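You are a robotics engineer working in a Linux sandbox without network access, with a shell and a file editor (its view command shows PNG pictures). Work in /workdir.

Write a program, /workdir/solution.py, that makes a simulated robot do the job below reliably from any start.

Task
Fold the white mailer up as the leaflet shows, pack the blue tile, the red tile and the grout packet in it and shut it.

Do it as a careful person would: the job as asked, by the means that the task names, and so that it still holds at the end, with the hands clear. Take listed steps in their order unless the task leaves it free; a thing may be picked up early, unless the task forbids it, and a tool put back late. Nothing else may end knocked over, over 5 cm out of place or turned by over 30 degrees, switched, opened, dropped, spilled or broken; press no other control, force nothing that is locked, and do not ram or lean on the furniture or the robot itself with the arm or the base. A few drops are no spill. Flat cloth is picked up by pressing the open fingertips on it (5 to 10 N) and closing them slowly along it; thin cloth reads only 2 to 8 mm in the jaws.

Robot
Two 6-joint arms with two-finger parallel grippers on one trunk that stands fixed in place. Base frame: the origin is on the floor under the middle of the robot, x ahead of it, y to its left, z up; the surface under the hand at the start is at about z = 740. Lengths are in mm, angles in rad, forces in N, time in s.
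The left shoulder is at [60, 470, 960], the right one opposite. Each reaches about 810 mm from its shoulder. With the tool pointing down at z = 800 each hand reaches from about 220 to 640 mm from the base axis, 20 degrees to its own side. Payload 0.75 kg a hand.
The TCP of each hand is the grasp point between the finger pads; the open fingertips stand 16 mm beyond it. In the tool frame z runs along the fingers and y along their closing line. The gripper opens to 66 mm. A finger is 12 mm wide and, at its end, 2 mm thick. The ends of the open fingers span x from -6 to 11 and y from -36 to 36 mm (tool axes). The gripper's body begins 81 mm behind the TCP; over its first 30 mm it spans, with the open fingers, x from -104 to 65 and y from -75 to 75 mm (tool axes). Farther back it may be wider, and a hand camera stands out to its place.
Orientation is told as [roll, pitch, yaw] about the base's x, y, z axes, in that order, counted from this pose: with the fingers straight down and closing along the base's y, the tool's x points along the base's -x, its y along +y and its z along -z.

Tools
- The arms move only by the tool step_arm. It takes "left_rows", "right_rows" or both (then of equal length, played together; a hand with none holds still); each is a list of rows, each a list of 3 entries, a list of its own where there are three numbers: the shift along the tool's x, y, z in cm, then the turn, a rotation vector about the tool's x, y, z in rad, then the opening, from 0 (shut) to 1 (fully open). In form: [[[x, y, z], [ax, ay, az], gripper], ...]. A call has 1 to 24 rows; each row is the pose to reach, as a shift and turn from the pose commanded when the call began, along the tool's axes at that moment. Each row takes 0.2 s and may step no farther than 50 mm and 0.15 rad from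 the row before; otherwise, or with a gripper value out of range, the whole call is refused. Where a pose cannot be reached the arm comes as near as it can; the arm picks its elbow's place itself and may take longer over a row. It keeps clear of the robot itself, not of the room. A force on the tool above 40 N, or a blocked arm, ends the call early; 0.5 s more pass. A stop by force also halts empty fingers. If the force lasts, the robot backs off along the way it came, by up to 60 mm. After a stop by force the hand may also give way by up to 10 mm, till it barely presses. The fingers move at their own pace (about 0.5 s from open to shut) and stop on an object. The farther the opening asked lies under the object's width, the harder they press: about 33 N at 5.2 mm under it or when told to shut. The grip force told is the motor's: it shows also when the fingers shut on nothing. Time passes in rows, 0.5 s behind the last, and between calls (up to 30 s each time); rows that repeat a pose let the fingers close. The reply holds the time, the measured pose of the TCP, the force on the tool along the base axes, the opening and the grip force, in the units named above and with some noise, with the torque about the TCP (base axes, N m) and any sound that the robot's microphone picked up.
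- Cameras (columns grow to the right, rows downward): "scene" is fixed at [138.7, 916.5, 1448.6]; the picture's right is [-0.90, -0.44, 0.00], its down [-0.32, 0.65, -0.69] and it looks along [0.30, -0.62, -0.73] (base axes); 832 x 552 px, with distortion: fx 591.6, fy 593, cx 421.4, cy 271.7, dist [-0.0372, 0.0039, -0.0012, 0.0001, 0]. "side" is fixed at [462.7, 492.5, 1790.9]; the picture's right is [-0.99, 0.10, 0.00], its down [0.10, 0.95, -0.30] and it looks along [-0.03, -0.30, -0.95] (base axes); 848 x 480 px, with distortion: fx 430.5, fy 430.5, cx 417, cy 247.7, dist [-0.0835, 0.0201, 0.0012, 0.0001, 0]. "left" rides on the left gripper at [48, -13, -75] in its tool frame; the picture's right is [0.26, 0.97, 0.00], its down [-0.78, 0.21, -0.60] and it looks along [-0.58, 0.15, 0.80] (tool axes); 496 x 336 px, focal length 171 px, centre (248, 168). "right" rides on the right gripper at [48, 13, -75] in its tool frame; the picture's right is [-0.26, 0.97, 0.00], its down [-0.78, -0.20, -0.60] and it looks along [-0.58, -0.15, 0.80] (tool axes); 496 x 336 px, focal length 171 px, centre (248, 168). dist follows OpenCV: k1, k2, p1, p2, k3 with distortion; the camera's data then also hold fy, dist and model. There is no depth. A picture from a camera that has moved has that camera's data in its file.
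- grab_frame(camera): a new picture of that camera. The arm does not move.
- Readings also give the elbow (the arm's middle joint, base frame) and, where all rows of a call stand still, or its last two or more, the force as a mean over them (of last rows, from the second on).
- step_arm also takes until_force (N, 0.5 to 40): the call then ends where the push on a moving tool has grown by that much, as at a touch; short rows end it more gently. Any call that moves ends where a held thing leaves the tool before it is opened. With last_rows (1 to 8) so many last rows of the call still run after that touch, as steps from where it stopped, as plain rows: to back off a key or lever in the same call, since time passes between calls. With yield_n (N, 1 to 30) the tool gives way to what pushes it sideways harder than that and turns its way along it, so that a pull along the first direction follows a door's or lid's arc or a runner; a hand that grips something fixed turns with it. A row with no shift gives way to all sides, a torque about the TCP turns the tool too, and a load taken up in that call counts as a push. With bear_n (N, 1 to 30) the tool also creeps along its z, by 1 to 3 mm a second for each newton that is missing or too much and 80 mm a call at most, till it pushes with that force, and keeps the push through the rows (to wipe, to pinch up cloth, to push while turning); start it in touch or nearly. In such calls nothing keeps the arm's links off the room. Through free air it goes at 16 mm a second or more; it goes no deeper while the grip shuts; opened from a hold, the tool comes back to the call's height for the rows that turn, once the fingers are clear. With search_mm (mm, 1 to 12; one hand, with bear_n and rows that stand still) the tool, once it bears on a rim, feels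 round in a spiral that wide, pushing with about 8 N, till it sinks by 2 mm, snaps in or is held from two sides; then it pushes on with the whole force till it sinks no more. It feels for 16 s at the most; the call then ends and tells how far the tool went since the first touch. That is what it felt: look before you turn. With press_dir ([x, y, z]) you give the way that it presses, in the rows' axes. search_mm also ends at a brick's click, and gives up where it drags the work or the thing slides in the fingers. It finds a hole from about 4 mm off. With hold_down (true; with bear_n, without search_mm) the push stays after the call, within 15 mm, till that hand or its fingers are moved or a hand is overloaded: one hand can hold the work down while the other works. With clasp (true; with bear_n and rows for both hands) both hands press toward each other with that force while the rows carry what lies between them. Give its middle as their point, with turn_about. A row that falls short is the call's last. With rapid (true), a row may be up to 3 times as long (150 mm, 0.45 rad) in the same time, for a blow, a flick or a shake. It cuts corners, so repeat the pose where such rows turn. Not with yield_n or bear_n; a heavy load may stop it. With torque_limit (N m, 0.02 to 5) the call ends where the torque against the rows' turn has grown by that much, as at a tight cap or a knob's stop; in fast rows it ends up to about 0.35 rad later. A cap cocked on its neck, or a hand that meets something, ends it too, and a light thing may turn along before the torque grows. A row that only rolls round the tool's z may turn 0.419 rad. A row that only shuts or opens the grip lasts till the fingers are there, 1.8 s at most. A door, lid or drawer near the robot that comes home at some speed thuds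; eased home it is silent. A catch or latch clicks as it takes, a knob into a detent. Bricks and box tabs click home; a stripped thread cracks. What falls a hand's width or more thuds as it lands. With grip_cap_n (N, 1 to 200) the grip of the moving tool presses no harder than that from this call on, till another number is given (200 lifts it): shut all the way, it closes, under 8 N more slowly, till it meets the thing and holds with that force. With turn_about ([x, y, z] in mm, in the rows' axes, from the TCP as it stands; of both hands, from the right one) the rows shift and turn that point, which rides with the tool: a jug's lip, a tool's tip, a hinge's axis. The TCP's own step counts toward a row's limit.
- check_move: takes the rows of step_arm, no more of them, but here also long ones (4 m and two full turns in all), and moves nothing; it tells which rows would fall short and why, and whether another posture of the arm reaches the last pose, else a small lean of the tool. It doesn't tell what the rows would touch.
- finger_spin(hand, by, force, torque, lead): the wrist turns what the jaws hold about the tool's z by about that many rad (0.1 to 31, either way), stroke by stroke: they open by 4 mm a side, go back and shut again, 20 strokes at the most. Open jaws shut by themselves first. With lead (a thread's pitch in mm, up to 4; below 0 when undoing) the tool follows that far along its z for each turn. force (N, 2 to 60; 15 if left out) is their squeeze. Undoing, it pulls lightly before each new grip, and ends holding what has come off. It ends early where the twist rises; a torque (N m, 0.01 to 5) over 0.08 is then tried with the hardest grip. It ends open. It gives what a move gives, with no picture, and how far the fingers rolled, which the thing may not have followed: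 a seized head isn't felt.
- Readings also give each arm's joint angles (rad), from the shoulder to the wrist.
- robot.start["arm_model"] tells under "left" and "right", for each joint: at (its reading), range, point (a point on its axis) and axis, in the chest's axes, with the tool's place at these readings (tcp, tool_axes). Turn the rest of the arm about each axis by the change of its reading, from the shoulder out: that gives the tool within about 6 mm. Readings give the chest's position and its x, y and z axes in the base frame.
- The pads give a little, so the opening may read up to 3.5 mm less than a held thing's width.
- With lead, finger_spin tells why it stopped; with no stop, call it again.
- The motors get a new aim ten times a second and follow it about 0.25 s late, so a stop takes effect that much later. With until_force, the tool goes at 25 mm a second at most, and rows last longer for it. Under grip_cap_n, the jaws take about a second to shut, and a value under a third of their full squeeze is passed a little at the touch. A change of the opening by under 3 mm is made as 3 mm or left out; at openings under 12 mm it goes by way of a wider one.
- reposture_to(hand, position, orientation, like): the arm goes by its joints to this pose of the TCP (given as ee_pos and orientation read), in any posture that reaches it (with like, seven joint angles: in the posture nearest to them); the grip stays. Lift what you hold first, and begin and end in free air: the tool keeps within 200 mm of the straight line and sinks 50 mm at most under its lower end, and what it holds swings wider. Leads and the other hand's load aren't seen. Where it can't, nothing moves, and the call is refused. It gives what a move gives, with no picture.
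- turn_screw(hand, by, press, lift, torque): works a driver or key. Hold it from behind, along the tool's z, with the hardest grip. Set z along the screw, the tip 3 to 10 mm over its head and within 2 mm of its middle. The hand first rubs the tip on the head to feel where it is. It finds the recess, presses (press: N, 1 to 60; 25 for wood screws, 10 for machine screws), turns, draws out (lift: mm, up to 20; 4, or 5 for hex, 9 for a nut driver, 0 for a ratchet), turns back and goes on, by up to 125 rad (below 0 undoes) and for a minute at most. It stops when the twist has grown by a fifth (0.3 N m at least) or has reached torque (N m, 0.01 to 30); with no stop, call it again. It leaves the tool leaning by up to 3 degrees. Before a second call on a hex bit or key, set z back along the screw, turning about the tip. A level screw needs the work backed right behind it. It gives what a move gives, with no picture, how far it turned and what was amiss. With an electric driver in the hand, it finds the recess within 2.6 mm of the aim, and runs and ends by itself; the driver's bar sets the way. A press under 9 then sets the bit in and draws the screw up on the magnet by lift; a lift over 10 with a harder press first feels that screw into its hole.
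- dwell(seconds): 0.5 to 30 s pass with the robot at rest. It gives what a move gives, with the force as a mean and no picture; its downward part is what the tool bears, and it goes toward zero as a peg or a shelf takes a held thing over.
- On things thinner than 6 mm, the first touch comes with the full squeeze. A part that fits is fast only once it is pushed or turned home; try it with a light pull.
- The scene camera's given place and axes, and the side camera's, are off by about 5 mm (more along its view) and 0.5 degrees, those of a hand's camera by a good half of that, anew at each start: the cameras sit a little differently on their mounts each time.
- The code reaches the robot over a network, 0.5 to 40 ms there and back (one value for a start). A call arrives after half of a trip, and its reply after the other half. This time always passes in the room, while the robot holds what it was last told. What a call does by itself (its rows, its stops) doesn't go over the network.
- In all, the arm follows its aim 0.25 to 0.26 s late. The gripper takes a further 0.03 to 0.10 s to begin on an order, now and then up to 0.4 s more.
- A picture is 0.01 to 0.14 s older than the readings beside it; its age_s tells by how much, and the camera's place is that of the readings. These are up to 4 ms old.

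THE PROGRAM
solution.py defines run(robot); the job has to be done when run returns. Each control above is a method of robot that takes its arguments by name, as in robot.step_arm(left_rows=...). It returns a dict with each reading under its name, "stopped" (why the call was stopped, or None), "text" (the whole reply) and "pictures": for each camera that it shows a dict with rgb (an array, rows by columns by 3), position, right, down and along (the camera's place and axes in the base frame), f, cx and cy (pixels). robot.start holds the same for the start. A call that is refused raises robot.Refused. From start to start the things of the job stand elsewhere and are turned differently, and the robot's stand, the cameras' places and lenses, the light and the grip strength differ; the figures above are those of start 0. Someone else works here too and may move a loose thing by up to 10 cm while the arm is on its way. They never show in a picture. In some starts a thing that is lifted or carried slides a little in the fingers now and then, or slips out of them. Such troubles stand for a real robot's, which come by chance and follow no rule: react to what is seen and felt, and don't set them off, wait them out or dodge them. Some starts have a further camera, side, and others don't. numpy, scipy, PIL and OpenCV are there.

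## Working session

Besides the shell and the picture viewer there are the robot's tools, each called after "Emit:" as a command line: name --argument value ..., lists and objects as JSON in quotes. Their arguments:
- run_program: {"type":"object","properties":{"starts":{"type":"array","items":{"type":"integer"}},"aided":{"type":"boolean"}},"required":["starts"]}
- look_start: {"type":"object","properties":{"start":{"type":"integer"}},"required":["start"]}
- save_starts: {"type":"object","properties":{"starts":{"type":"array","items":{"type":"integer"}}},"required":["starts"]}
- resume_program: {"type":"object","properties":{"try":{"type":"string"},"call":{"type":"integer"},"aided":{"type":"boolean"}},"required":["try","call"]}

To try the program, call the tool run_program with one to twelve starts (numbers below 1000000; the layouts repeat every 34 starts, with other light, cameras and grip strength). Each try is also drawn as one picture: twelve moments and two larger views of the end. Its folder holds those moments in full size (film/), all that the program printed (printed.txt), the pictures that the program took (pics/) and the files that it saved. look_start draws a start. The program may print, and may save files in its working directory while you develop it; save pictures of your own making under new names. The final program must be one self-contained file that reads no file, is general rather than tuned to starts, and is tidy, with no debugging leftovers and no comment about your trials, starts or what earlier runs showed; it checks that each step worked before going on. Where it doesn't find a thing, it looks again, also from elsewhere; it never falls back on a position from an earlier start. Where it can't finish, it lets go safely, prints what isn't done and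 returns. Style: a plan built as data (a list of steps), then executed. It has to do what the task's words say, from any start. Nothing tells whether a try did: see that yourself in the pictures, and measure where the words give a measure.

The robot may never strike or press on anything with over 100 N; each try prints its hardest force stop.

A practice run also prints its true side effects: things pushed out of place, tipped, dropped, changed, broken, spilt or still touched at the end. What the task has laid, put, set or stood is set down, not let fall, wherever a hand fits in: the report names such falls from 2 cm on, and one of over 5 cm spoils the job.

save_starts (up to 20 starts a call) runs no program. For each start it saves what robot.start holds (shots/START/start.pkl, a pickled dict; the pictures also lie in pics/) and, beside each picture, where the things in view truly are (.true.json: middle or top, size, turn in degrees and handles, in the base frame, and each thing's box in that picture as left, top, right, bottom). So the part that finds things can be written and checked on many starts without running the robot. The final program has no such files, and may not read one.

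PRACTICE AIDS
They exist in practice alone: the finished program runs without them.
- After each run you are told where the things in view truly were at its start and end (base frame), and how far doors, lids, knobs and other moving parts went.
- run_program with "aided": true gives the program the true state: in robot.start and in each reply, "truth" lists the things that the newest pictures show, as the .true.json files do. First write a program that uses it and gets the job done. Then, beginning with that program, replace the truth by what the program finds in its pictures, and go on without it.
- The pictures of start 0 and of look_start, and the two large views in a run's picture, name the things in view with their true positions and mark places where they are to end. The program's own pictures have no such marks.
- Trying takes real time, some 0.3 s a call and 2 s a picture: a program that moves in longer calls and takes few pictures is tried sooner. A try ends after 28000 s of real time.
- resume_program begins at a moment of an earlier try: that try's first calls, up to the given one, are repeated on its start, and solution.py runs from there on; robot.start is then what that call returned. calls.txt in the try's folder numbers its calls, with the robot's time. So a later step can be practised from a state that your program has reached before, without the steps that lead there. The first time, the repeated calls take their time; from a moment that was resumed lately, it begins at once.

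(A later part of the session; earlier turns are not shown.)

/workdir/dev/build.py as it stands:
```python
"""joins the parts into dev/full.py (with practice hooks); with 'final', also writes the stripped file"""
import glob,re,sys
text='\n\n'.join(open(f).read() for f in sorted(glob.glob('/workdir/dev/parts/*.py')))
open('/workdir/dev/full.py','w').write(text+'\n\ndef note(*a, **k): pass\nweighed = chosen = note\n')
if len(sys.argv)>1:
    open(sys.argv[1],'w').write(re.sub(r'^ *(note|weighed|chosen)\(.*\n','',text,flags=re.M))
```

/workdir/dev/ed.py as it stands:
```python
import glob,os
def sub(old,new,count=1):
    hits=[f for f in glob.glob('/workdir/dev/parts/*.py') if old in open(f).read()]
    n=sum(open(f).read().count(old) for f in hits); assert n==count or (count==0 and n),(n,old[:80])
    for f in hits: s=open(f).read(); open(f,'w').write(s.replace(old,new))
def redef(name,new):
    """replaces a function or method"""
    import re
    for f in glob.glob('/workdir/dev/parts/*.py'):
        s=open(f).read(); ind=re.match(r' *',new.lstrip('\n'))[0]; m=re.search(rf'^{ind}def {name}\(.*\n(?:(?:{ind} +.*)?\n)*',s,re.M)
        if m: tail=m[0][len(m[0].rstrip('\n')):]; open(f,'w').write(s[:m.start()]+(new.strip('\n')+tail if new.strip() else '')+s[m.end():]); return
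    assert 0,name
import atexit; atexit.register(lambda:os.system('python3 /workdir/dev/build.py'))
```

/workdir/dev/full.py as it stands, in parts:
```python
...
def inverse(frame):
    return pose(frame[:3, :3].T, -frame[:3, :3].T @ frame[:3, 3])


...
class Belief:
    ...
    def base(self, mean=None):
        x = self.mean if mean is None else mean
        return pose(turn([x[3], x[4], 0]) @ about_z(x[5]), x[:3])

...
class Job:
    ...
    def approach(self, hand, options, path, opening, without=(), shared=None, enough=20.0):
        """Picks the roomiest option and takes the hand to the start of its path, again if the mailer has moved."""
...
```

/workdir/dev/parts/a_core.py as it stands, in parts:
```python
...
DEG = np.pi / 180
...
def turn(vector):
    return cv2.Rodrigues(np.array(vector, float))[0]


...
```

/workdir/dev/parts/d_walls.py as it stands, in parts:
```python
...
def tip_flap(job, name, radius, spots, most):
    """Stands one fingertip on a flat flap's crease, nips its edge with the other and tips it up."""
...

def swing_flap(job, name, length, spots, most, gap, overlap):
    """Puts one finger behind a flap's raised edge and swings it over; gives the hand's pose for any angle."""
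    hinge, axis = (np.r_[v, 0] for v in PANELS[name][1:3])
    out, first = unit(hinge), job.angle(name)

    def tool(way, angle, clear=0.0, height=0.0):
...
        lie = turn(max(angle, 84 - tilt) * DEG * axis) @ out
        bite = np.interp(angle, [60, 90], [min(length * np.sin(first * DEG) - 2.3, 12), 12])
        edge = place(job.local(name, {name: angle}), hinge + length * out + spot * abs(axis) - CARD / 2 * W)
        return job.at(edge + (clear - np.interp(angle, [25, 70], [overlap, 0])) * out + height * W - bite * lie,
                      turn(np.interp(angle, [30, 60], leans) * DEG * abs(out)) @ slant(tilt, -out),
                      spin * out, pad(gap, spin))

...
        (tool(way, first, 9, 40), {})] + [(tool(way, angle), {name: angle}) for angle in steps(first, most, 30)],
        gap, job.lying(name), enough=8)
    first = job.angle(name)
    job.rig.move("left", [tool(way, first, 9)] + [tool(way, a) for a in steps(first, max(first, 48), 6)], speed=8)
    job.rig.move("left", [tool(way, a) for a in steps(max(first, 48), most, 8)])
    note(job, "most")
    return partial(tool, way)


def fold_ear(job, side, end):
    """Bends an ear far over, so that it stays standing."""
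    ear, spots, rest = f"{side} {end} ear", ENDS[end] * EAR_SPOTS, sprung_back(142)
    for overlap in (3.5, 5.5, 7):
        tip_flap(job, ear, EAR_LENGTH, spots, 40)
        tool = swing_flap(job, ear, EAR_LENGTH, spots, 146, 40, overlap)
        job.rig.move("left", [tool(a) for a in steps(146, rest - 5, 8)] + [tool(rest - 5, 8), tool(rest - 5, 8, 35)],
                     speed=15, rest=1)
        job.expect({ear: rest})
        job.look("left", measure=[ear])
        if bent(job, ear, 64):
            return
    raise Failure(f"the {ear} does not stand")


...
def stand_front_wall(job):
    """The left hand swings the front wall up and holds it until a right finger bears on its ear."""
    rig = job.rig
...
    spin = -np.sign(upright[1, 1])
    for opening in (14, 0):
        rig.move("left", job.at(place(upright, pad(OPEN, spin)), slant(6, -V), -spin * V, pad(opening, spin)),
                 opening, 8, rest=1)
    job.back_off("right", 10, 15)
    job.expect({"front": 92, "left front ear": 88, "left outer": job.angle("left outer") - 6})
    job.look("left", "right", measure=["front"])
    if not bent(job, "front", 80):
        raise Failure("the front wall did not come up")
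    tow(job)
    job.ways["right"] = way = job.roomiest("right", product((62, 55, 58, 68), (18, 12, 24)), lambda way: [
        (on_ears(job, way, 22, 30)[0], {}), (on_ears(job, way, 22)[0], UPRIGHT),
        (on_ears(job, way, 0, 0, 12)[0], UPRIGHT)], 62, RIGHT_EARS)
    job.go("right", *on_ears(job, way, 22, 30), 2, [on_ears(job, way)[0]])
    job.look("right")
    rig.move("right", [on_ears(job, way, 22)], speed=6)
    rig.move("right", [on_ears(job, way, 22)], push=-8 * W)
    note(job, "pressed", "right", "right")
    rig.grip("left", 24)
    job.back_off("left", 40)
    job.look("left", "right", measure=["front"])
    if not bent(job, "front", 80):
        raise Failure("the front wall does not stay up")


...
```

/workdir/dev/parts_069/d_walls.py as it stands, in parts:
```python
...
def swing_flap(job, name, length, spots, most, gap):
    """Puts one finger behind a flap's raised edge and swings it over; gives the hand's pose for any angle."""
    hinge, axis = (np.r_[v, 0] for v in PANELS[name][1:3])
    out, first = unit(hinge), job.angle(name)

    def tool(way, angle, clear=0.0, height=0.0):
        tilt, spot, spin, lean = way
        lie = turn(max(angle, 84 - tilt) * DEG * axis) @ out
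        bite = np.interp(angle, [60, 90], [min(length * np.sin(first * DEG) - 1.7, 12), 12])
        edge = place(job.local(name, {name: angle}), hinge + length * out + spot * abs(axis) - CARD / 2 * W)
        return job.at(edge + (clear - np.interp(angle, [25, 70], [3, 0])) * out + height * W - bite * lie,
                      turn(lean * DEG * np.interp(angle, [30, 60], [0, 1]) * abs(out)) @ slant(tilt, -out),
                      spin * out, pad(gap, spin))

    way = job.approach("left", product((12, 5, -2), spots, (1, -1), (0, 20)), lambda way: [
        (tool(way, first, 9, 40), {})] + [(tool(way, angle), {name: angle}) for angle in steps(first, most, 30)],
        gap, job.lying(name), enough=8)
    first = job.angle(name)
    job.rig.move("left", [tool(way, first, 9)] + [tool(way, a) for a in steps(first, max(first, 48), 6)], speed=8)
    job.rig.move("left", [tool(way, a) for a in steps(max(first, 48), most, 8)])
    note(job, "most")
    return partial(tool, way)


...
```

```bash
cd /workdir/dev; cat > t.py <<'E'
from ed import *
sub("        tilt, spot, spin, lean = way\n        lie = turn(max(angle, 84","        tilt, leans, spot, spin = way\n        lie = turn(max(angle, 84")
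sub("turn(lean * DEG * np.interp(angle, [30, 60], [0, 1]) * abs(out))","turn(np.interp(angle, [30, 60], leans) * DEG * abs(out))")
sub('''    way = job.approach("left", product((12, 5, -2), spots, (1, -1), (0, 20)), lambda way: [''',
'''    way = job.approach("left", product((12, 6), ((0, 0), (0, 20), (-12, 0), (-20, 0)), spots, (1, -1)), lambda way: [''')
E
python3 t.py; STOP="fold_ear" N=5 python3 redo.py 72:10 164 | grep chose; for r in 72:10 72:3 72:2 72:6; do n=$(grep "MARK crease_left" ../runs/0${r%:*}_start${r#*:}/log.txt | cut -d' ' -f1); STOP="stand_front" N=5 python3 redo.py $r $n | cut -c1-100 | grep -E "chose|PRINT" | head -1; done; sed -n '/^class Belief/,/^# ---/p' parts/a_core.py
```

```text
0 chose 6 (-78, -1)
9 chose 7 (6, (-12, 0), -100, 1)
0 chose 3 (6, (-20, 0), -55, -1)
0 chose 0 None
0 chose 9 (6, (-12, 0), -55, 1)
0 chose 1 (6, (-20, 0), -55, -1)
class Belief:
    """A Gaussian estimate of the mailer's place and creases, and of the arms' and cameras' errors."""

    PARTS = {"left": slice(22, 46), "right": slice(46, 70), "scene": slice(70, 76), "side": slice(76, 82)}
    DRIFT = np.r_[2.5, 2.5, 0.4, np.multiply([0.2, 0.2, 0.8] + [0.1 if "rim" in name else 1 for name in CREASES], DEG)]

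    def __init__(self, arms):
        self.arms = arms
        self.mean = np.zeros(82)
        self.mean[2] = TABLE
        fixed_camera = np.r_[[6] * 3, [0.6 * DEG] * 3]
        self.cov = np.diag(np.r_[[0.02] * 3, [1e-4] * 19, ARM_SPREAD, ARM_SPREAD, fixed_camera, fixed_camera] ** 2)
        self.seen = self.matched = np.zeros(len(NAMES))

    def base(self, mean=None):
        x = self.mean if mean is None else mean
        return pose(turn([x[3], x[4], 0]) @ about_z(x[5]), x[:3])

    def angles(self, mean=None):
        return dict(zip(CREASES, (self.mean if mean is None else mean)[6:22] / DEG))

    def panels(self, mean=None):
        return unfold(self.base(mean), self.angles(mean))

    def errors(self, hand):
        return self.mean[self.PARTS[hand]]

    def reset(self, index, value, spread):
        if value is not None:
            self.mean[index] = value
        self.cov[index, :] = self.cov[:, index] = 0
        self.cov[index, index] = spread ** 2

    def expect(self, crease, angle=None, spread=5.0):
        self.reset(6 + CREASES.index(crease), None if angle is None else angle * DEG, spread * DEG)

    def expect_at(self, x, y, yaw, spread):
        for k, value, scale in ((0, x, 1), (1, y, 1), (5, yaw, DEG / 3)):
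            self.reset(k, value, scale * spread)

    def camera(self, view, mean=None, wobble=np.zeros(6)):
        """A view's true camera pose, and the point that its errors turn about."""
        errors = (self.mean if mean is None else mean)[self.PARTS[view.name]]
        if view.q is None:
            centre = view.picture["position"]
            return nudge(errors + wobble, centre) @ camera_pose(view.picture), centre
        arm = self.arms[view.name]
        tool = arm.true_pose(view.q, errors)
        return nudge(wobble, place(tool, TIP)) @ tool @ arm.mount, place(tool, TIP)

    def fit(self, views, reaches=REACHES, learn=False, guess=None):
        """Updates the estimate from the mailer's edges in some views; with learn, the errors too."""
        free = np.r_[np.arange(82 if learn else 22), 82 + np.arange(6 * len(views))]
        prior = np.r_[self.mean, np.zeros(6 * len(views))]
        cov = np.diag(np.r_[np.zeros(82), np.tile([0.4] * 3 + [0.15 * DEG] * 3, len(views))] ** 2)
        cov[:82, :82] = self.cov
        information = np.linalg.inv(cov[np.ix_(free, free)])
        x = prior.copy()
        if guess is not None:
            x[:len(guess)] = guess
        for reach in reaches:
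            panels = self.panels(x)
            pivots = np.array([place(panels[name], [*PANELS[name][1], 0]) for name in CREASES])
            axes = np.array([panels[name][:3, :2] @ PANELS[name][2] for name in CREASES])
            found = []
            for k, view in enumerate(views):
                own = slice(82 + 6 * k, 88 + 6 * k)
                camera, centre = self.camera(view, x, x[own])
                index, points, pixels, normals, kinds, density = visible_marks(view, camera, panels)
                if not len(index):
                    continue
                offsets, weights = edge_candidates(view.grey, pixels, normals, kinds, reach)
                slope = np.stack([dot(project(view.picture, camera, points + 0.1 * e) - pixels, normals) * 10
                                  for e in np.eye(3)], 1)
                jacobian = np.zeros((len(index), len(x)))
                jacobian[:, :6] = np.c_[slope, np.cross(points - x[:3], slope)]
                jacobian[:, 6:22] = (np.cross(points, slope) @ axes.T - slope @ np.cross(axes, pivots).T) \
                    * CARRIED_BY[MARK_PANEL[index]]
                jacobian[:, own] = -np.c_[slope, np.cross(points - centre, slope)]
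                jacobian[:, self.PARTS[view.name]] = jacobian[:, own] @ (
                    np.eye(6) if view.q is None else self.arms[view.name].error_jacobian(view.q))
                found.append((jacobian[:, free], offsets, weights * density[:, None], MARK_PANEL[index]))
            if not found:
                self.seen = self.matched = np.zeros(len(NAMES))
                return 0.0
            jacobian, offsets, weights, owners = map(np.concatenate, zip(*found))
            step, normal, good = robust_step(jacobian, offsets, weights, information,
                                             information @ (prior - x)[free], reach)
            x[free] += step
        count = 82 if learn else 22
        self.mean = x[:82]
        self.cov[:count, :] = self.cov[:, :count] = 0
        self.cov[:count, :count] = np.linalg.inv(normal)[:count, :count]
        self.seen = np.bincount(owners, minlength=len(NAMES))
        self.matched = np.bincount(owners[good], minlength=len(NAMES))
        return good.mean()

    def support(self, views, mean, reach):
        """How well the views' edges bear out an estimate."""
        panels, total = self.panels(mean), 0.0
        for view in views:
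            index, _, pixels, normals, kinds, density = visible_marks(view, self.camera(view, mean)[0], panels)
            if len(index):
                offsets, weights = edge_candidates(view.grey, pixels, normals, kinds, 1.5 * reach)
                hits = (weights * np.exp(-0.5 * (offsets / reach) ** 2)).max(1)
                total += (hits - np.where(kinds == FALLING, 0.4, 0.15)) @ density
        return total

    def search(self, views, indices, shifts, reach, reluctance=0.0):
        """The estimate with some entries shifted in that one of many ways that the views bear out best."""
        trials = np.tile(self.mean, (len(shifts), 1))
        trials[:, indices] += shifts
        return max(trials, key=lambda mean: self.support(views, mean, reach)
                   - reluctance * min(np.abs(mean - self.mean).max() / 0.3, 1))

    def observe(self, views, creases):
        """Brings the estimate up to date, trying some creases at all angles; tells whether it fits the views."""
        self.cov[np.diag_indices(22)] += self.DRIFT ** 2
        self.fit(views, WIDE_REACHES if self.cov[0, 0] > 50 else REACHES)
        for crease in creases:
            k = [6 + CREASES.index(name) for name in sorted({crease, crease.replace("inner", "rim")})]
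            angles = np.arange(-60 if crease == "lid" else 0, 150 if "ear" in crease else 112, 3 / len(k)) * DEG
            found = self.search(views, k, np.r_[np.zeros((1, len(k))), angles[:, None] - self.mean[k]], 2, 4)
            for index in k:
                self.reset(index, found[index], 3 * DEG / len(k))
        if creases:
            self.fit(views, (5, 3.5, 2.5))
        return self.matched.sum() > 0.55 * max(self.seen.sum(), 20)

    def relocate(self, views, radius):
        """Looks for the mailer all round the place where it was."""
        for size, count, reach in ((20, radius // 20, 6), (7, 2, 3)):
            cells = np.mgrid[(slice(-count, count + 1),) * 3].reshape(3, -1).T
            shifts = cells[np.linalg.norm(cells, axis=1) < count + 0.5] * size * [1, 1, DEG / 3.5]
            self.expect_at(*self.search(views, [0, 1, 5], shifts, reach)[[0, 1, 5]], 40)


# ------------------------------------------------------ things on the table
```

```bash
cd /workdir/dev; cat > t.py <<'E'
from ed import *
sub("def swing_flap(job, name, length, spots, most, gap, overlap):","def swing_flap(job, name, length, options, most, gap, overlap):")
sub('''job.approach("left", product((12, 6), ((0, 0), (0, 20), (-12, 0), (-20, 0)), spots, (1, -1)), lambda way: [''','''job.approach("left", options, lambda way: [''')
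sub('''        tip_flap(job, ear, EAR_LENGTH, spots, 40)
        tool = swing_flap(job, ear, EAR_LENGTH, spots, 146, 40, overlap)''','''        tip_flap(job, ear, EAR_LENGTH, spots, 42)
        options = product((12, 6), ((0, 0), (-12, 0), (-20, 0)), spots, (1, -1))
        tool = swing_flap(job, ear, EAR_LENGTH, options, 146, 40, overlap)''')
sub('''    rig = job.rig
    upright = inverse(job.belief.base()) @ swing_flap(job, "front", HEIGHT, (-35, -55), 94, OPEN, 3.5)(94)''','''    rig, options = job.rig, product((12, 5, -2), ((0, 0), (0, 20), (-15, 0)), (-35, -55), (1, -1))
    upright = inverse(job.belief.base()) @ swing_flap(job, "front", HEIGHT, options, 94, OPEN, 3)(94)''')
E
python3 t.py; for r in 72:10 72:3 72:2 72:6; do n=$(grep "MARK crease_left" ../runs/0${r%:*}_start${r#*:}/log.txt | cut -d' ' -f1); STOP="stand_front" N=5 python3 redo.py $r $n | cut -c1-100 | grep -E "chose|PRINT" | head -1; done; cd ..; grep -E "d~-?[0-9]{2,}|,-?[0-9]{2,} \|" runs/0{68,69,70,71,72}_start*/log.txt | grep "d~" | sed -E 's/.*runs.//; s/log.txt//' | cut -c1-110 | head; for s in 2 4 6 7 8 10; do echo $s $(grep -E "held|drawn" runs/072_start$s/log.txt | sed -E 's/^ *[0-9]+ //; s/ (blue|red|grou) .*err/ e/; s/yaw.*//; s/  +/ /g' | tr '\n' ';' | cut -c1-260); done
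```

```text
0 chose 8 (-2, (-15, 0), -35, -1)
0 chose 7 (-2, (-15, 0), -35, -1)
0 chose 8 (5, (0, 0), -55, 1)
0 chose 8 (-2, (-15, 0), -35, -1)
068_start20/:47 LOST l 36/120 lbe:73 lbe~73/-0 d~-8,10 | x=412 y=206
068_start20/:50 look lrsi 664/685 lbe:-0 d~11,-11 | 
068_start20/:61 LOST l 41/123 lbe:72 lbe~72/-0 d~-11,10 | x=424 y=195 yaw=-60
068_start20/:64 look lrsi 651/681 lbe:-0 d~11,-9 | 
068_start20/:292 LOST lrsi 305/864 F:84 B:86 L:111 T:6 ro:1 ri:109 rw:54 rfe:97 rbe:108 lo:36 li:6 lw:1 lfe:87
068_start20/:292 look lrsi 1094/1520 F:63 B:34 L:-47 T:2 ro:5 ri:2 rw:-1 rfe:90 rbe:71 lo:18 li:6 lw:-1 lfe:73
068_start21/:294 LOST lrsi 340/1076 rfe:85 rbe:72 B~91/41 F~89/53 lbe~90/73 lo~92/46 rfe~85/74 lfe~90/74 li~18
068_start21/:303 LOST lrsi 514/975 L:30 T:79 ro:21 ri:72 rw:22 rfe:75 rbe:75 lw:84 rw~22/1 F~90/53 ro~21/0 lo~
069_start20/:47 LOST l 40/120 lbe:74 lbe~74/-0 d~-11,12 | x=414 y=204 yaw=-60
069_start20/:50 look lrsi 662/685 lbe:-0 d~15,-11 | 
2 held 0.95 [ 1.1 -0.1] e -2 3 -1 ;held 0.88 [-2.5 1. ] e -3 4 7 ;held 0.97 [0.2 0. ] e -2 3 -1 ;held 0.93 [-2. 0.] e -3 3 1 ;held 1.07 [1.5 0. ] e -2 3 -3 ;held 1.19 [-2. 0.] e -1 3 0 ; > 525 stopped in row 4 (left hand): the held thing left the tool; the comma
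4 held 0.96 [0.5 0. ] e 3 3 -1 ;held 0.96 [1. 0.] e 4 4 -1 ;held 0.97 [ 0.6 -1. ] e 2 4 -1 ;held 0.96 [-1. 0.] e 4 4 -2 ;held 1.02 [0. 0.] e 3 5 -2 ;held 1.16 [2. 0.] e 4 4 -1 ;
6 held 0.89 [0.5 0. ] e 2 -3 -2 ;held 1.00 [-2. -0.1] e 4 -3 -2 ;held 0.66 [1. 0.] e 2 -4 1 ;held 0.98 [-2. -0.5] e 3 -3 -3 ;held 1.46 [-0. -1.] e 0 -4 1 ;held 1.26 [-2. -1.] e 4 -4 -4 ; > 585 stopped in row 1 (left hand): the held thing left the tool; the comma
7 held 0.92 [0.2 0. ] e -3 1 -0 ;held 0.99 [ 0.5 -0.5] e -3 0 -1 ;held 0.95 [0.5 0. ] e -3 2 -1 ;held 0.97 [ 0. -0.5] e -4 0 -1 ;held 1.00 [ 2.5 -1. ] e -2 1 -4 ;held 1.31 [-0.5 -0.5] e -2 -0 -3 ; > 548 stopped in row 1 (left hand): the held thing left the tool;
8 held 0.96 [-0.5 0.5] e -1 -3 -0 ;held 0.93 [-0.3 0.5] e 1 -3 2 ;held 1.00 [-1. 0.5] e 1 -3 2 ;held 0.92 [-0.5 0. ] e 1 -4 2 ;held 1.02 [ 1. -1.1] e 2 -3 -4 ;held 1.23 [-1. 0.] e 2 -3 -2 ; > 550 stopped in row 1 (left hand): the held thing left the tool; the co
10 held 0.96 [-2. -0.2] e -2 -0 -1 ;held 0.93 [ 0.2 -0.5] e -2 -0 1 ;held 0.75 [8. 0.1] e 1 -1 12 ;held 1.24 [0. 0.] e -2 -0 -3 ;
```

```bash
cd /workdir; rm -rf dev/parts_073; cp -r dev/parts dev/parts_073
```

```text
(no output)
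```

Emit:
run_program --starts '[0,11,12,13,14,15,16,17]' --aided true

```text
start 0: the program ran to its end; ended at 945 s after 581 calls; force stops 0; side effects: none; picture: runs/073_start0/film.png
truly, at the start (base frame, mm): white mailer middle [350.0, 358.0, 741.0], turned -59.0 degrees; blue tile middle [375.0, 4.0, 757.0], turned -146.0 degrees; white mailer inside top [354.0, 360.0, 742.0], turned -59.0 degrees; red tile middle [421.0, -68.0, 757.0], turned -146.0 degrees; grout packet middle [466.0, -140.0, 758.0], turned -151.0 degrees; sample board middle [421.0, -68.0, 744.0], turned -148.0 degrees; white mailer front wall middle [270.0, 309.0, 741.0], turned to 0.0 degrees (shut 90.0, open 0.0); white mailer back wall middle [432.0, 407.0, 741.0], turned to -0.0 degrees (shut 90.0, open 0.0); white mailer right front ear middle [333.0, 206.0, 741.0], turned to -0.0 degrees (shut 90.0, open 0.0); white mailer right outer wall middle [418.0, 247.0, 741.0], turned to 0.0 degrees (shut 90.0, open 0.0); white mailer right inner wall middle [455.0, 185.0, 741.0], turned to 0.0 degrees (shut 90.0, open 0.0); white mailer left outer wall middle [283.0, 469.0, 741.0], turned to -0.0 degrees (shut 90.0, open 0.0); white mailer left front ear middle [208.0, 413.0, 741.0], turned to -0.0 degrees (shut 90.0, open 0.0); white mailer right wall top middle [437.0, 216.0, 741.0], turned to 0.0 degrees (shut 90.0, open 0.0); white mailer right back ear middle [493.0, 303.0, 741.0], turned to 0.0 degrees (shut 90.0, open 0.0); white mailer left back ear middle [368.0, 510.0, 741.0], turned to 0.0 degrees (shut 90.0, open 0.0)
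truly, at the end (base frame, mm): white mailer left wall top middle [358.0, 359.0, 809.0], turned to 89.5 degrees (shut 90.0, open 0.0); white mailer left outer wall middle [358.0, 361.0, 775.0], turned to 89.6 degrees (shut 90.0, open 0.0); white mailer left lid wing middle [358.0, 353.0, 781.0], turned to 88.4 degrees (shut 90.0, open 0.0); white mailer left inner wall middle [358.0, 356.0, 776.0], turned to 90.6 degrees (shut 90.0, open 0.0); white mailer lid middle [358.0, 265.0, 807.0], turned to 90.8 degrees (shut 90.0, open 0.0); white mailer front wall middle [297.0, 265.0, 775.0], turned to 89.2 degrees (shut 90.0, open 0.0); white mailer tuck flap middle [299.0, 265.0, 774.0], turned to 88.8 degrees (shut 90.0, open 0.0); white mailer back wall middle [419.0, 265.0, 775.0], turned to 91.1 degrees (shut 90.0, open 0.0); sample board middle [436.0, -93.0, 744.0], turned -148.0 degrees; white mailer right wall top middle [358.0, 171.0, 809.0], turned to 87.7 degrees (shut 90.0, open 0.0); white mailer right inner wall middle [358.0, 174.0, 776.0], turned to 91.6 degrees (shut 90.0, open 0.0); white mailer right outer wall middle [358.0, 169.0, 775.0], turned to 89.6 degrees (shut 90.0, open 0.0)
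truly, parts that move: white mailer front wall turns from 90 (shut) to 0 (open) degrees: 0 at the start, 0 to 91.7 on the way, 89.2 at the end; white mailer back wall turns from 90 (shut) to 0 (open) degrees: -0 at the start, -0 to 91.7 on the way, 91.1 at the end; white mailer right front ear turns from 90 (shut) to 0 (open) degrees: -0 at the start, -0 to 146.4 on the way, 89.5 at the end; white mailer right outer wall turns from 90 (shut) to 0 (open) degrees: 0 at the start, -2.7 to 90.3 on the way, 89.6 at the end; white mailer right inner wall turns from 90 (shut) to 0 (open) degrees: 0 at the start, 0 to 106.7 on the way, 91.6 at the end; white mailer left outer wall turns from 90 (shut) to 0 (open) degrees: -0 at the start, -0 to 109.1 on the way, 89.6 at the end; white mailer left front ear turns from 90 (shut) to 0 (open) degrees: -0 at the start, -0 to 145.4 on the way, 89.6 at the end; white mailer right wall top turns from 90 (shut) to 0 (open) degrees: 0 at the start, -0.2 to 89.7 on the way, 87.7 at the end

start 11: the program ran to its end; ended at 843 s after 545 calls; force stops 0; side effects: none; picture: runs/073_start11/film.png
truly, at the start (base frame, mm): white mailer middle [293.0, 261.0, 741.0], turned -84.0 degrees; blue tile middle [442.0, -162.0, 757.0], turned 53.0 degrees; white mailer inside top [297.0, 261.0, 742.0], turned -84.0 degrees; red tile middle [376.0, -109.0, 757.0], turned 53.0 degrees; grout packet middle [310.0, -56.0, 758.0], turned 48.0 degrees; white mailer left lid wing middle [470.0, 394.0, 741.0], turned to 0.0 degrees (shut 90.0, open 0.0); white mailer lid middle [481.0, 281.0, 741.0], turned to 0.0 degrees (shut 90.0, open 0.0); white mailer left back ear middle [373.0, 391.0, 741.0], turned to 0.0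 degrees (shut 90.0, open 0.0); white mailer back wall middle [388.0, 271.0, 741.0], turned to -0.0 degrees (shut 90.0, open 0.0); white mailer tuck flap middle [571.0, 291.0, 741.0], turned to -0.0 degrees (shut 90.0, open 0.0); white mailer left outer wall middle [279.0, 390.0, 741.0], turned to -0.0 degrees (shut 90.0, open 0.0); white mailer right lid wing middle [495.0, 169.0, 741.0], turned to 0.0 degrees (shut 90.0, open 0.0); white mailer left wall top middle [275.0, 426.0, 741.0], turned to 0.0 degrees (shut 90.0, open 0.0); white mailer right inner wall middle [315.0, 60.0, 741.0], turned to 0.0 degrees (shut 90.0, open 0.0); sample board middle [376.0, -109.0, 744.0], turned 51.0 degrees; white mailer right back ear middle [399.0, 151.0, 741.0], turned to 0.0 degrees (shut 90.0, open 0.0)
truly, at the end (base frame, mm): white mailer left wall top middle [366.0, 371.0, 809.0], turned to 88.2 degrees (shut 90.0, open 0.0); white mailer left outer wall middle [367.0, 373.0, 775.0], turned to 89.6 degrees (shut 90.0, open 0.0); white mailer left inner wall middle [366.0, 368.0, 776.0], turned to 91.6 degrees (shut 90.0, open 0.0); white mailer lid middle [362.0, 277.0, 807.0], turned to 90.8 degrees (shut 90.0, open 0.0); sample board middle [375.0, -113.0, 744.0], turned 53.0 degrees; white mailer front wall middle [301.0, 280.0, 775.0], turned to 89.2 degrees (shut 90.0, open 0.0); white mailer tuck flap middle [303.0, 280.0, 774.0], turned to 88.8 degrees (shut 90.0, open 0.0); white mailer back wall middle [423.0, 274.0, 775.0], turned to 91.1 degrees (shut 90.0, open 0.0); white mailer right wall top middle [358.0, 183.0, 809.0], turned to 87.7 degrees (shut 90.0, open 0.0); white mailer right lid wing middle [358.0, 189.0, 781.0], turned to 88.5 degrees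 (shut 90.0, open 0.0); white mailer right outer wall middle [358.0, 181.0, 775.0], turned to 89.6 degrees (shut 90.0, open 0.0)
truly, parts that move: white mailer left lid wing turns from 90 (shut) to 0 (open) degrees: 0 at the start, 0 to 93.2 on the way, 88.7 at the end; white mailer lid turns from 90 (shut) to 0 (open) degrees: 0 at the start, -77.8 to 90.9 on the way, 90.8 at the end; white mailer left back ear turns from 90 (shut) to 0 (open) degrees: 0 at the start, 0 to 143.8 on the way, 89.6 at the end; white mailer back wall turns from 90 (shut) to 0 (open) degrees: -0 at the start, -0.1 to 91.8 on the way, 91.1 at the end; white mailer tuck flap turns from 90 (shut) to 0 (open) degrees: -0 at the start, -0 to 113.8 on the way, 88.8 at the end; white mailer left outer wall turns from 90 (shut) to 0 (open) degrees: -0 at the start, -0 to 110.4 on the way, 89.6 at the end; white mailer right lid wing turns from 90 (shut) to 0 (open) degrees: 0 at the start, 0 to 93.2 on the way, 88.5 at the end; white mailer left wall top turns from 90 (shut) to 0 (open) degrees: 0 at the start, -0.8 to 102.8 on the way, 88.2 at the end

start 12: the program ran to its end; ended at 769 s after 511 calls; force stops 0; side effects: none; picture: runs/073_start12/film.png
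truly, at the start (base frame, mm): white mailer middle [373.0, 329.0, 741.0], turned -92.0 degrees; blue tile middle [476.0, 3.0, 757.0], turned 140.0 degrees; white mailer inside top [377.0, 329.0, 742.0], turned -92.0 degrees; red tile middle [419.0, -60.0, 757.0], turned 140.0 degrees; grout packet middle [361.0, -123.0, 758.0], turned 135.0 degrees; white mailer back wall middle [468.0, 326.0, 741.0], turned to -0.0 degrees (shut 90.0, open 0.0); white mailer left back ear middle [470.0, 447.0, 741.0], turned to 0.0 degrees (shut 90.0, open 0.0); white mailer lid middle [561.0, 323.0, 741.0], turned to 0.0 degrees (shut 90.0, open 0.0); white mailer left lid wing middle [566.0, 436.0, 741.0], turned to 0.0 degrees (shut 90.0, open 0.0); white mailer left outer wall middle [377.0, 459.0, 741.0], turned to -0.0 degrees (shut 90.0, open 0.0); white mailer left wall top middle [378.0, 495.0, 741.0], turned to 0.0 degrees (shut 90.0, open 0.0); white mailer right back ear middle [462.0, 205.0, 741.0], turned to 0.0 degrees (shut 90.0, open 0.0); white mailer right lid wing middle [559.0, 209.0, 741.0], turned to 0.0 degrees (shut 90.0, open 0.0); white mailer tuck flap middle [652.0, 320.0, 741.0], turned to -0.0 degrees (shut 90.0, open 0.0); white mailer left inner wall middle [379.0, 531.0, 741.0], turned to 0.0 degrees (shut 90.0, open 0.0); white mailer right outer wall middle [368.0, 199.0, 741.0], turned to 0.0 degrees (shut 90.0, open 0.0)
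truly, at the end (base frame, mm): white mailer left wall top middle [358.0, 363.0, 809.0], turned to 88.8 degrees (shut 90.0, open 0.0); white mailer left outer wall middle [358.0, 365.0, 775.0], turned to 89.6 degrees (shut 90.0, open 0.0); white mailer left lid wing middle [358.0, 357.0, 781.0], turned to 88.4 degrees (shut 90.0, open 0.0); white mailer left inner wall middle [358.0, 360.0, 776.0], turned to 91.4 degrees (shut 90.0, open 0.0); white mailer lid middle [359.0, 269.0, 807.0], turned to 90.8 degrees (shut 90.0, open 0.0); white mailer front wall middle [298.0, 268.0, 775.0], turned to 89.2 degrees (shut 90.0, open 0.0); white mailer tuck flap middle [300.0, 268.0, 774.0], turned to 88.8 degrees (shut 90.0, open 0.0); white mailer back wall middle [419.0, 269.0, 775.0], turned to 91.1 degrees (shut 90.0, open 0.0); sample board middle [419.0, -60.0, 744.0], turned 138.0 degrees; white mailer right wall top middle [360.0, 175.0, 809.0], turned to 87.4 degrees (shut 90.0, open 0.0); white mailer right outer wall middle [360.0, 173.0, 775.0], turned to 89.6 degrees (shut 90.0, open 0.0)
truly, parts that move: white mailer back wall turns from 90 (shut) to 0 (open) degrees: -0 at the start, -0.1 to 91.1 on the way, 91.1 at the end; white mailer left back ear turns from 90 (shut) to 0 (open) degrees: 0 at the start, 0 to 144.2 on the way, 89.6 at the end; white mailer lid turns from 90 (shut) to 0 (open) degrees: 0 at the start, -77.5 to 90.9 on the way, 90.8 at the end; white mailer left lid wing turns from 90 (shut) to 0 (open) degrees: 0 at the start, 0 to 92.4 on the way, 88.4 at the end; white mailer left outer wall turns from 90 (shut) to 0 (open) degrees: -0 at the start, -0 to 109.8 on the way, 89.6 at the end; white mailer left wall top turns from 90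 (shut) to 0 (open) degrees: 0 at the start, -0.4 to 102.6 on the way, 88.8 at the end; white mailer right back ear turns from 90 (shut) to 0 (open) degrees: 0 at the start, 0 to 146.4 on the way, 89.5 at the end; white mailer right lid wing turns from 90 (shut) to 0 (open) degrees: 0 at the start, 0 to 91.7 on the way, 88.6 at the end

start 13: the program ran to its end; ended at 865 s after 547 calls; force stops 0; side effects: none; picture: runs/073_start13/film.png
truly, at the start (base frame, mm): white mailer middle [366.0, 317.0, 741.0], turned -58.0 degrees; blue tile middle [605.0, -189.0, 757.0], turned 49.0 degrees; white mailer inside top [370.0, 319.0, 742.0], turned -58.0 degrees; red tile middle [543.0, -131.0, 757.0], turned 49.0 degrees; grout packet middle [480.0, -74.0, 758.0], turned 44.0 degrees; white mailer right front ear middle [351.0, 165.0, 741.0], turned to -0.0 degrees (shut 90.0, open 0.0); white mailer right outer wall middle [435.0, 207.0, 741.0], turned to 0.0 degrees (shut 90.0, open 0.0); white mailer front wall middle [286.0, 267.0, 741.0], turned to 0.0 degrees (shut 90.0, open 0.0); white mailer right wall top middle [454.0, 176.0, 741.0], turned to 0.0 degrees (shut 90.0, open 0.0); white mailer right inner wall middle [473.0, 145.0, 741.0], turned to 0.0 degrees (shut 90.0, open 0.0); white mailer right back ear middle [509.0, 264.0, 741.0], turned to 0.0 degrees (shut 90.0, open 0.0); white mailer back wall middle [447.0, 367.0, 741.0], turned to -0.0 degrees (shut 90.0, open 0.0); white mailer left front ear middle [223.0, 370.0, 741.0], turned to -0.0 degrees (shut 90.0, open 0.0); white mailer left outer wall middle [297.0, 427.0, 741.0], turned to -0.0 degrees (shut 90.0, open 0.0); white mailer right lid wing middle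 [588.0, 321.0, 741.0], turned to 0.0 degrees (shut 90.0, open 0.0); white mailer left back ear middle [382.0, 469.0, 741.0], turned to 0.0 degrees (shut 90.0, open 0.0)
truly, at the end (base frame, mm): white mailer left wall top middle [380.0, 370.0, 809.0], turned to 89.0 degrees (shut 90.0, open 0.0); white mailer left outer wall middle [380.0, 373.0, 775.0], turned to 89.6 degrees (shut 90.0, open 0.0); white mailer left lid wing middle [379.0, 365.0, 781.0], turned to 88.8 degrees (shut 90.0, open 0.0); white mailer left inner wall middle [380.0, 368.0, 776.0], turned to 90.7 degrees (shut 90.0, open 0.0); white mailer lid middle [373.0, 277.0, 807.0], turned to 90.8 degrees (shut 90.0, open 0.0); white mailer front wall middle [312.0, 281.0, 775.0], turned to 89.2 degrees (shut 90.0, open 0.0); white mailer tuck flap middle [314.0, 281.0, 774.0], turned to 88.8 degrees (shut 90.0, open 0.0); white mailer back wall middle [433.0, 272.0, 775.0], turned to 91.1 degrees (shut 90.0, open 0.0); sample board middle [543.0, -132.0, 744.0], turned 47.0 degrees; white mailer right wall top middle [366.0, 183.0, 809.0], turned to 88.5 degrees (shut 90.0, open 0.0); white mailer right inner wall middle [367.0, 186.0, 776.0], turned to 90.9 degrees (shut 90.0, open 0.0)
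truly, parts that move: white mailer right front ear turns from 90 (shut) to 0 (open) degrees: -0 at the start, -0 to 145.1 on the way, 89.5 at the end; white mailer right outer wall turns from 90 (shut) to 0 (open) degrees: 0 at the start, -2.2 to 90.3 on the way, 89.6 at the end; white mailer front wall turns from 90 (shut) to 0 (open) degrees: 0 at the start, 0 to 91.7 on the way, 89.2 at the end; white mailer right wall top turns from 90 (shut) to 0 (open) degrees: 0 at the start, -0.3 to 101.2 on the way, 88.5 at the end; white mailer right inner wall turns from 90 (shut) to 0 (open) degrees: 0 at the start, 0 to 102 on the way, 90.9 at the end; white mailer right back ear turns from 90 (shut) to 0 (open) degrees: 0 at the start, 0 to 142.6 on the way, 89.5 at the end; white mailer back wall turns from 90 (shut) to 0 (open) degrees: -0 at the start, -0 to 91.8 on the way, 91.1 at the end; white mailer left front ear turns from 90 (shut) to 0 (open) degrees: -0 at the start, -0 to 144.5 on the way, 89.6 at the end

start 14: the program ran to its end; ended at 849 s after 543 calls; force stops 0; side effects: none; picture: runs/073_start14/film.png
truly, at the start (base frame, mm): white mailer middle [372.0, 258.0, 741.0], turned -103.0 degrees; blue tile middle [470.0, -43.0, 757.0], turned 172.0 degrees; white mailer inside top [376.0, 258.0, 742.0], turned -103.0 degrees; red tile middle [456.0, -127.0, 757.0], turned 172.0 degrees; grout packet middle [442.0, -211.0, 758.0], turned 167.0 degrees; sample board middle [456.0, -127.0, 744.0], turned 170.0 degrees; white mailer right inner wall middle [325.0, 62.0, 741.0], turned to 0.0 degrees (shut 90.0, open 0.0); white mailer right wall top middle [334.0, 97.0, 741.0], turned to 0.0 degrees (shut 90.0, open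 0.0); white mailer right outer wall middle [342.0, 132.0, 741.0], turned to 0.0 degrees (shut 90.0, open 0.0); white mailer right back ear middle [435.0, 119.0, 741.0], turned to 0.0 degrees (shut 90.0, open 0.0); white mailer front wall middle [280.0, 280.0, 741.0], turned to 0.0 degrees (shut 90.0, open 0.0); white mailer right front ear middle [253.0, 163.0, 741.0], turned to -0.0 degrees (shut 90.0, open 0.0); white mailer right lid wing middle [531.0, 104.0, 741.0], turned to 0.0 degrees (shut 90.0, open 0.0); white mailer back wall middle [465.0, 237.0, 741.0], turned to -0.0 degrees (shut 90.0, open 0.0); white mailer left outer wall middle [402.0, 385.0, 741.0], turned to -0.0 degrees (shut 90.0, open 0.0); white mailer left front ear middle [309.0, 398.0, 741.0], turned to -0.0 degrees (shut 90.0, open 0.0)
truly, at the end (base frame, mm): white mailer left wall top middle [373.0, 368.0, 809.0], turned to 89.1 degrees (shut 90.0, open 0.0); white mailer left lid wing middle [373.0, 362.0, 781.0], turned to 88.8 degrees (shut 90.0, open 0.0); white mailer left inner wall middle [373.0, 365.0, 776.0], turned to 90.7 degrees (shut 90.0, open 0.0); white mailer lid middle [370.0, 274.0, 807.0], turned to 90.8 degrees (shut 90.0, open 0.0); white mailer front wall middle [309.0, 276.0, 775.0], turned to 89.2 degrees (shut 90.0, open 0.0); white mailer tuck flap middle [311.0, 276.0, 774.0], turned to 88.8 degrees (shut 90.0, open 0.0); sample board middle [456.0, -127.0, 744.0], turned 170.0 degrees; white mailer back wall middle [431.0, 272.0, 775.0], turned to 91.1 degrees (shut 90.0, open 0.0); white mailer right wall top middle [367.0, 180.0, 809.0], turned to 87.6 degrees (shut 90.0, open 0.0); white mailer right lid wing middle [367.0, 186.0, 781.0], turned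 to 89.2 degrees (shut 90.0, open 0.0); white mailer right outer wall middle [367.0, 178.0, 775.0], turned to 89.6 degrees (shut 90.0, open 0.0)
truly, parts that move: white mailer right inner wall turns from 90 (shut) to 0 (open) degrees: 0 at the start, 0 to 103.9 on the way, 91.8 at the end; white mailer right wall top turns from 90 (shut) to 0 (open) degrees: 0 at the start, -0.3 to 100.4 on the way, 87.6 at the end; white mailer right outer wall turns from 90 (shut) to 0 (open) degrees: 0 at the start, -2.1 to 90.3 on the way, 89.6 at the end; white mailer right back ear turns from 90 (shut) to 0 (open) degrees: 0 at the start, 0 to 142.5 on the way, 89.5 at the end; white mailer front wall turns from 90 (shut) to 0 (open) degrees: 0 at the start, -0.3 to 91.7 on the way, 89.2 at the end; white mailer right front ear turns from 90 (shut) to 0 (open) degrees: -0 at the start, -0 to 143.2 on the way, 89.5 at the end; white mailer right lid wing turns from 90 (shut) to 0 (open) degrees: 0 at the start, 0 to 93.5 on the way, 89.2 at the end; white mailer back wall turns from 90 (shut) to 0 (open) degrees: -0 at the start, -0 to 91.8 on the way, 91.1 at the end

start 15: the program ran to its end; ended at 633 s after 403 calls; force stops 0; side effects: none; picture: runs/073_start15/film.png
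truly, at the start (base frame, mm): white mailer middle [339.0, 361.0, 741.0], turned -125.0 degrees; blue tile middle [596.0, 39.0, 757.0], turned 126.0 degrees; white mailer inside top [343.0, 358.0, 742.0], turned -125.0 degrees; red tile middle [525.0, -9.0, 757.0], turned 126.0 degrees; grout packet middle [455.0, -57.0, 758.0], turned 121.0 degrees; sample board middle [525.0, -9.0, 744.0], turned 124.0 degrees; white mailer back wall middle [417.0, 306.0, 741.0], turned to -0.0 degrees (shut 90.0, open 0.0); white mailer right outer wall middle [265.0, 254.0, 741.0], turned to 0.0 degrees (shut 90.0, open 0.0); white mailer front wall middle [262.0, 415.0, 741.0], turned to 0.0 degrees (shut 90.0, open 0.0); white mailer right back ear middle [347.0, 208.0, 741.0], turned to 0.0 degrees (shut 90.0, open 0.0); white mailer right lid wing middle [431.0, 159.0, 741.0], turned to 0.0 degrees (shut 90.0, open 0.0); white mailer right wall top middle [244.0, 224.0, 741.0], turned to 0.0 degrees (shut 90.0, open 0.0); white mailer right front ear middle [194.0, 315.0, 741.0], turned to -0.0 degrees (shut 90.0, open 0.0); white mailer left outer wall middle [414.0, 467.0, 741.0], turned to -0.0 degrees (shut 90.0, open 0.0); white mailer left back ear middle [485.0, 406.0, 741.0], turned to 0.0 degrees (shut 90.0, open 0.0); white mailer lid middle [494.0, 253.0, 741.0], turned to 0.0 degrees (shut 90.0, open 0.0)
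truly, at the end (base frame, mm): white mailer middle [357.0, 261.0, 741.0], turned -93.0 degrees; blue tile middle [596.0, 39.0, 757.0], turned 126.0 degrees; white mailer inside top [361.0, 260.0, 742.0], turned -93.0 degrees; red tile middle [525.0, -9.0, 757.0], turned 126.0 degrees; grout packet middle [455.0, -57.0, 758.0], turned 121.0 degrees; white mailer right lid wing middle [455.0, 143.0, 854.0], turned to 0.5 degrees (shut 90.0, open 0.0); white mailer right wall top middle [353.0, 167.0, 809.0], turned to 87.8 degrees (shut 90.0, open 0.0); white mailer right outer wall middle [353.0, 165.0, 775.0], turned to 89.6 degrees (shut 90.0, open 0.0); white mailer right inner wall middle [353.0, 169.0, 776.0], turned to 92.4 degrees (shut 90.0, open 0.0); white mailer tuck flap middle [521.0, 253.0, 920.0], turned to -0.0 degrees (shut 90.0, open 0.0); white mailer lid middle [460.0, 256.0, 853.0], turned to -41.3 degrees (shut 90.0, open 0.0); sample board middle [525.0, -9.0, 744.0], turned 124.0 degrees; white mailer back wall middle [419.0, 258.0, 775.0], turned to 89.0 degrees (shut 90.0, open 0.0); white mailer front wall middle [296.0, 263.0, 775.0], turned to 89.2 degrees (shut 90.0, open 0.0); white mailer left wall top middle [362.0, 354.0, 809.0], turned to 91.0 degrees (shut 90.0, open 0.0); white mailer left lid wing middle [466.0, 369.0, 854.0], turned to 0.7 degrees (shut 90.0, open 0.0)
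truly, parts that move: white mailer back wall turns from 90 (shut) to 0 (open) degrees: -0 at the start, -0.1 to 91.4 on the way, 89 at the end; white mailer right outer wall turns from 90 (shut) to 0 (open) degrees: 0 at the start, -3.3 to 90.3 on the way, 89.6 at the end; white mailer front wall turns from 90 (shut) to 0 (open) degrees: 0 at the start, -0.6 to 91.7 on the way, 89.2 at the end; white mailer right back ear turns from 90 (shut) to 0 (open) degrees: 0 at the start, 0 to 143.8 on the way, 89.5 at the end; white mailer right lid wing turns from 90 (shut) to 0 (open) degrees: 0 at the start, 0 to 0.6 on the way, 0.5 at the end; white mailer right wall top turns from 90 (shut) to 0 (open) degrees: 0 at the start, -0.3 to 100.4 on the way, 87.8 at the end; white mailer right front ear turns from 90 (shut) to 0 (open) degrees: -0 at the start, -0 to 145.3 on the way, 89.5 at the end; white mailer left outer wall turns from 90 (shut) to 0 (open) degrees: -0 at the start, -0 to 110.1 on the way, 89.6 at the end
Could not pack the blue tile: the blue tile is out of reach
Could not pack the blue tile: the blue tile is out of reach
Could not pack the blue tile: the blue tile is out of reach

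start 16: the program ran to its end; ended at 860 s after 561 calls; force stops 0; side effects: none; picture: runs/073_start16/film.png
truly, at the start (base frame, mm): white mailer middle [448.0, 349.0, 741.0], turned -77.0 degrees; blue tile middle [400.0, 31.0, 757.0], turned 176.0 degrees; white mailer inside top [452.0, 350.0, 742.0], turned -77.0 degrees; red tile middle [391.0, -54.0, 757.0], turned 176.0 degrees; grout packet middle [383.0, -138.0, 758.0], turned 171.0 degrees; white mailer front wall middle [356.0, 328.0, 741.0], turned to 0.0 degrees (shut 90.0, open 0.0); white mailer right front ear middle [385.0, 210.0, 741.0], turned to -0.0 degrees (shut 90.0, open 0.0); white mailer left front ear middle [329.0, 446.0, 741.0], turned to -0.0 degrees (shut 90.0, open 0.0); white mailer right outer wall middle [478.0, 223.0, 741.0], turned to 0.0 degrees (shut 90.0, open 0.0); white mailer left outer wall middle [418.0, 476.0, 741.0], turned to -0.0 degrees (shut 90.0, open 0.0); white mailer back wall middle [540.0, 371.0, 741.0], turned to -0.0 degrees (shut 90.0, open 0.0); white mailer right wall top middle [486.0, 188.0, 741.0], turned to 0.0 degrees (shut 90.0, open 0.0); white mailer left wall top middle [410.0, 511.0, 741.0], turned to 0.0 degrees (shut 90.0, open 0.0); white mailer right back ear middle [567.0, 253.0, 741.0], turned to 0.0 degrees (shut 90.0, open 0.0); white mailer left back ear middle [511.0, 488.0, 741.0], turned to 0.0 degrees (shut 90.0, open 0.0); white mailer right inner wall middle [494.0, 153.0, 741.0], turned to 0.0 degrees (shut 90.0, open 0.0)
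truly, at the end (base frame, mm): white mailer left wall top middle [358.0, 358.0, 809.0], turned to 88.1 degrees (shut 90.0, open 0.0); white mailer left outer wall middle [358.0, 360.0, 775.0], turned to 89.6 degrees (shut 90.0, open 0.0); white mailer left lid wing middle [357.0, 353.0, 781.0], turned to 88.4 degrees (shut 90.0, open 0.0); white mailer left inner wall middle [358.0, 356.0, 776.0], turned to 92.1 degrees (shut 90.0, open 0.0); white mailer lid middle [357.0, 264.0, 807.0], turned to 90.8 degrees (shut 90.0, open 0.0); white mailer front wall middle [296.0, 265.0, 775.0], turned to 89.2 degrees (shut 90.0, open 0.0); white mailer tuck flap middle [298.0, 265.0, 774.0], turned to 88.8 degrees (shut 90.0, open 0.0); white mailer back wall middle [418.0, 264.0, 775.0], turned to 91.1 degrees (shut 90.0, open 0.0); sample board middle [392.0, -54.0, 744.0], turned 173.0 degrees; white mailer right wall top middle [357.0, 171.0, 809.0], turned to 86.6 degrees (shut 90.0, open 0.0); white mailer right inner wall middle [357.0, 174.0, 776.0], turned to 92.8 degrees (shut 90.0, open 0.0); white mailer right outer wall middle [357.0, 168.0, 775.0], turned to 89.6 degrees (shut 90.0, open 0.0)
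truly, parts that move: white mailer front wall turns from 90 (shut) to 0 (open) degrees: 0 at the start, -0.8 to 91.7 on the way, 89.2 at the end; white mailer right front ear turns from 90 (shut) to 0 (open) degrees: -0 at the start, -0 to 145.3 on the way, 89.5 at the end; white mailer left front ear turns from 90 (shut) to 0 (open) degrees: -0 at the start, -0 to 144.5 on the way, 89.6 at the end; white mailer right outer wall turns from 90 (shut) to 0 (open) degrees: 0 at the start, -2.3 to 90.3 on the way, 89.6 at the end; white mailer left outer wall turns from 90 (shut) to 0 (open) degrees: -0 at the start, -0 to 108.7 on the way, 89.6 at the end; white mailer back wall turns from 90 (shut) to 0 (open) degrees: -0 at the start, -0.1 to 91.1 on the way, 91.1 at the end; white mailer right wall top turns from 90 (shut) to 0 (open) degrees: 0 at the start, -0.2 to 93.1 on the way, 86.6 at the end; white mailer left wall top turns from 90 (shut) to 0 (open) degrees: 0 at the start, -1.3 to 103.6 on the way, 88.1 at the end

start 17: the program ran to its end; ended at 880 s after 565 calls; force stops 0; side effects: none; picture: runs/073_start17/film.png
truly, at the start (base frame, mm): white mailer middle [381.0, 207.0, 741.0], turned -56.0 degrees; blue tile middle [520.0, -135.0, 757.0], turned 67.0 degrees; white mailer inside top [384.0, 210.0, 742.0], turned -56.0 degrees; red tile middle [443.0, -99.0, 757.0], turned 67.0 degrees; grout packet middle [366.0, -63.0, 758.0], turned 62.0 degrees; sample board middle [443.0, -99.0, 744.0], turned 65.0 degrees; white mailer right front ear middle [371.0, 55.0, 741.0], turned to -0.0 degrees (shut 90.0, open 0.0); white mailer front wall middle [303.0, 154.0, 741.0], turned to 0.0 degrees (shut 90.0, open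 0.0); white mailer left outer wall middle [308.0, 315.0, 741.0], turned to -0.0 degrees (shut 90.0, open 0.0); white mailer back wall middle [460.0, 261.0, 741.0], turned to -0.0 degrees (shut 90.0, open 0.0); white mailer left front ear middle [236.0, 255.0, 741.0], turned to -0.0 degrees (shut 90.0, open 0.0); white mailer left wall top middle [288.0, 345.0, 741.0], turned to 0.0 degrees (shut 90.0, open 0.0); white mailer left back ear middle [391.0, 360.0, 741.0], turned to 0.0 degrees (shut 90.0, open 0.0); white mailer right inner wall middle [494.0, 40.0, 741.0], turned to 0.0 degrees (shut 90.0, open 0.0); white mailer right wall top middle [474.0, 70.0, 741.0], turned to 0.0 degrees (shut 90.0, open 0.0); white mailer right outer wall middle [454.0, 100.0, 741.0], turned to 0.0 degrees (shut 90.0, open 0.0)
truly, at the end (base frame, mm): white mailer left wall top middle [369.0, 362.0, 809.0], turned to 87.4 degrees (shut 90.0, open 0.0); white mailer left outer wall middle [370.0, 364.0, 775.0], turned to 89.6 degrees (shut 90.0, open 0.0); white mailer left lid wing middle [368.0, 356.0, 781.0], turned to 89.0 degrees (shut 90.0, open 0.0); white mailer left inner wall middle [369.0, 359.0, 776.0], turned to 92.2 degrees (shut 90.0, open 0.0); white mailer lid middle [363.0, 268.0, 807.0], turned to 90.8 degrees (shut 90.0, open 0.0); white mailer front wall middle [302.0, 272.0, 775.0], turned to 89.2 degrees (shut 90.0, open 0.0); white mailer tuck flap middle [304.0, 272.0, 774.0], turned to 88.8 degrees (shut 90.0, open 0.0); white mailer back wall middle [424.0, 264.0, 775.0], turned to 91.1 degrees (shut 90.0, open 0.0); sample board middle [443.0, -99.0, 744.0], turned 65.0 degrees; white mailer right wall top middle [358.0, 175.0, 809.0], turned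 to 87.7 degrees (shut 90.0, open 0.0); white mailer right lid wing middle [357.0, 181.0, 781.0], turned to 89.2 degrees (shut 90.0, open 0.0); white mailer right inner wall middle [358.0, 178.0, 776.0], turned to 91.7 degrees (shut 90.0, open 0.0); white mailer right outer wall middle [358.0, 172.0, 775.0], turned to 89.6 degrees (shut 90.0, open 0.0)
truly, parts that move: white mailer right front ear turns from 90 (shut) to 0 (open) degrees: -0 at the start, -0 to 143.4 on the way, 89.5 at the end; white mailer front wall turns from 90 (shut) to 0 (open) degrees: 0 at the start, 0 to 91.7 on the way, 89.2 at the end; white mailer left outer wall turns from 90 (shut) to 0 (open) degrees: -0 at the start, -0.6 to 103.5 on the way, 89.6 at the end; white mailer back wall turns from 90 (shut) to 0 (open) degrees: -0 at the start, -0 to 91.1 on the way, 91.1 at the end; white mailer left front ear turns from 90 (shut) to 0 (open) degrees: -0 at the start, -0 to 145.3 on the way, 89.6 at the end; white mailer left wall top turns from 90 (shut) to 0 (open) degrees: 0 at the start, -0.3 to 103.4 on the way, 87.4 at the end; white mailer left back ear turns from 90 (shut) to 0 (open) degrees: 0 at the start, 0 to 142.8 on the way, 89.6 at the end; white mailer right inner wall turns from 90 (shut) to 0 (open) degrees: 0 at the start, 0 to 102.2 on the way, 91.7 at the end
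```

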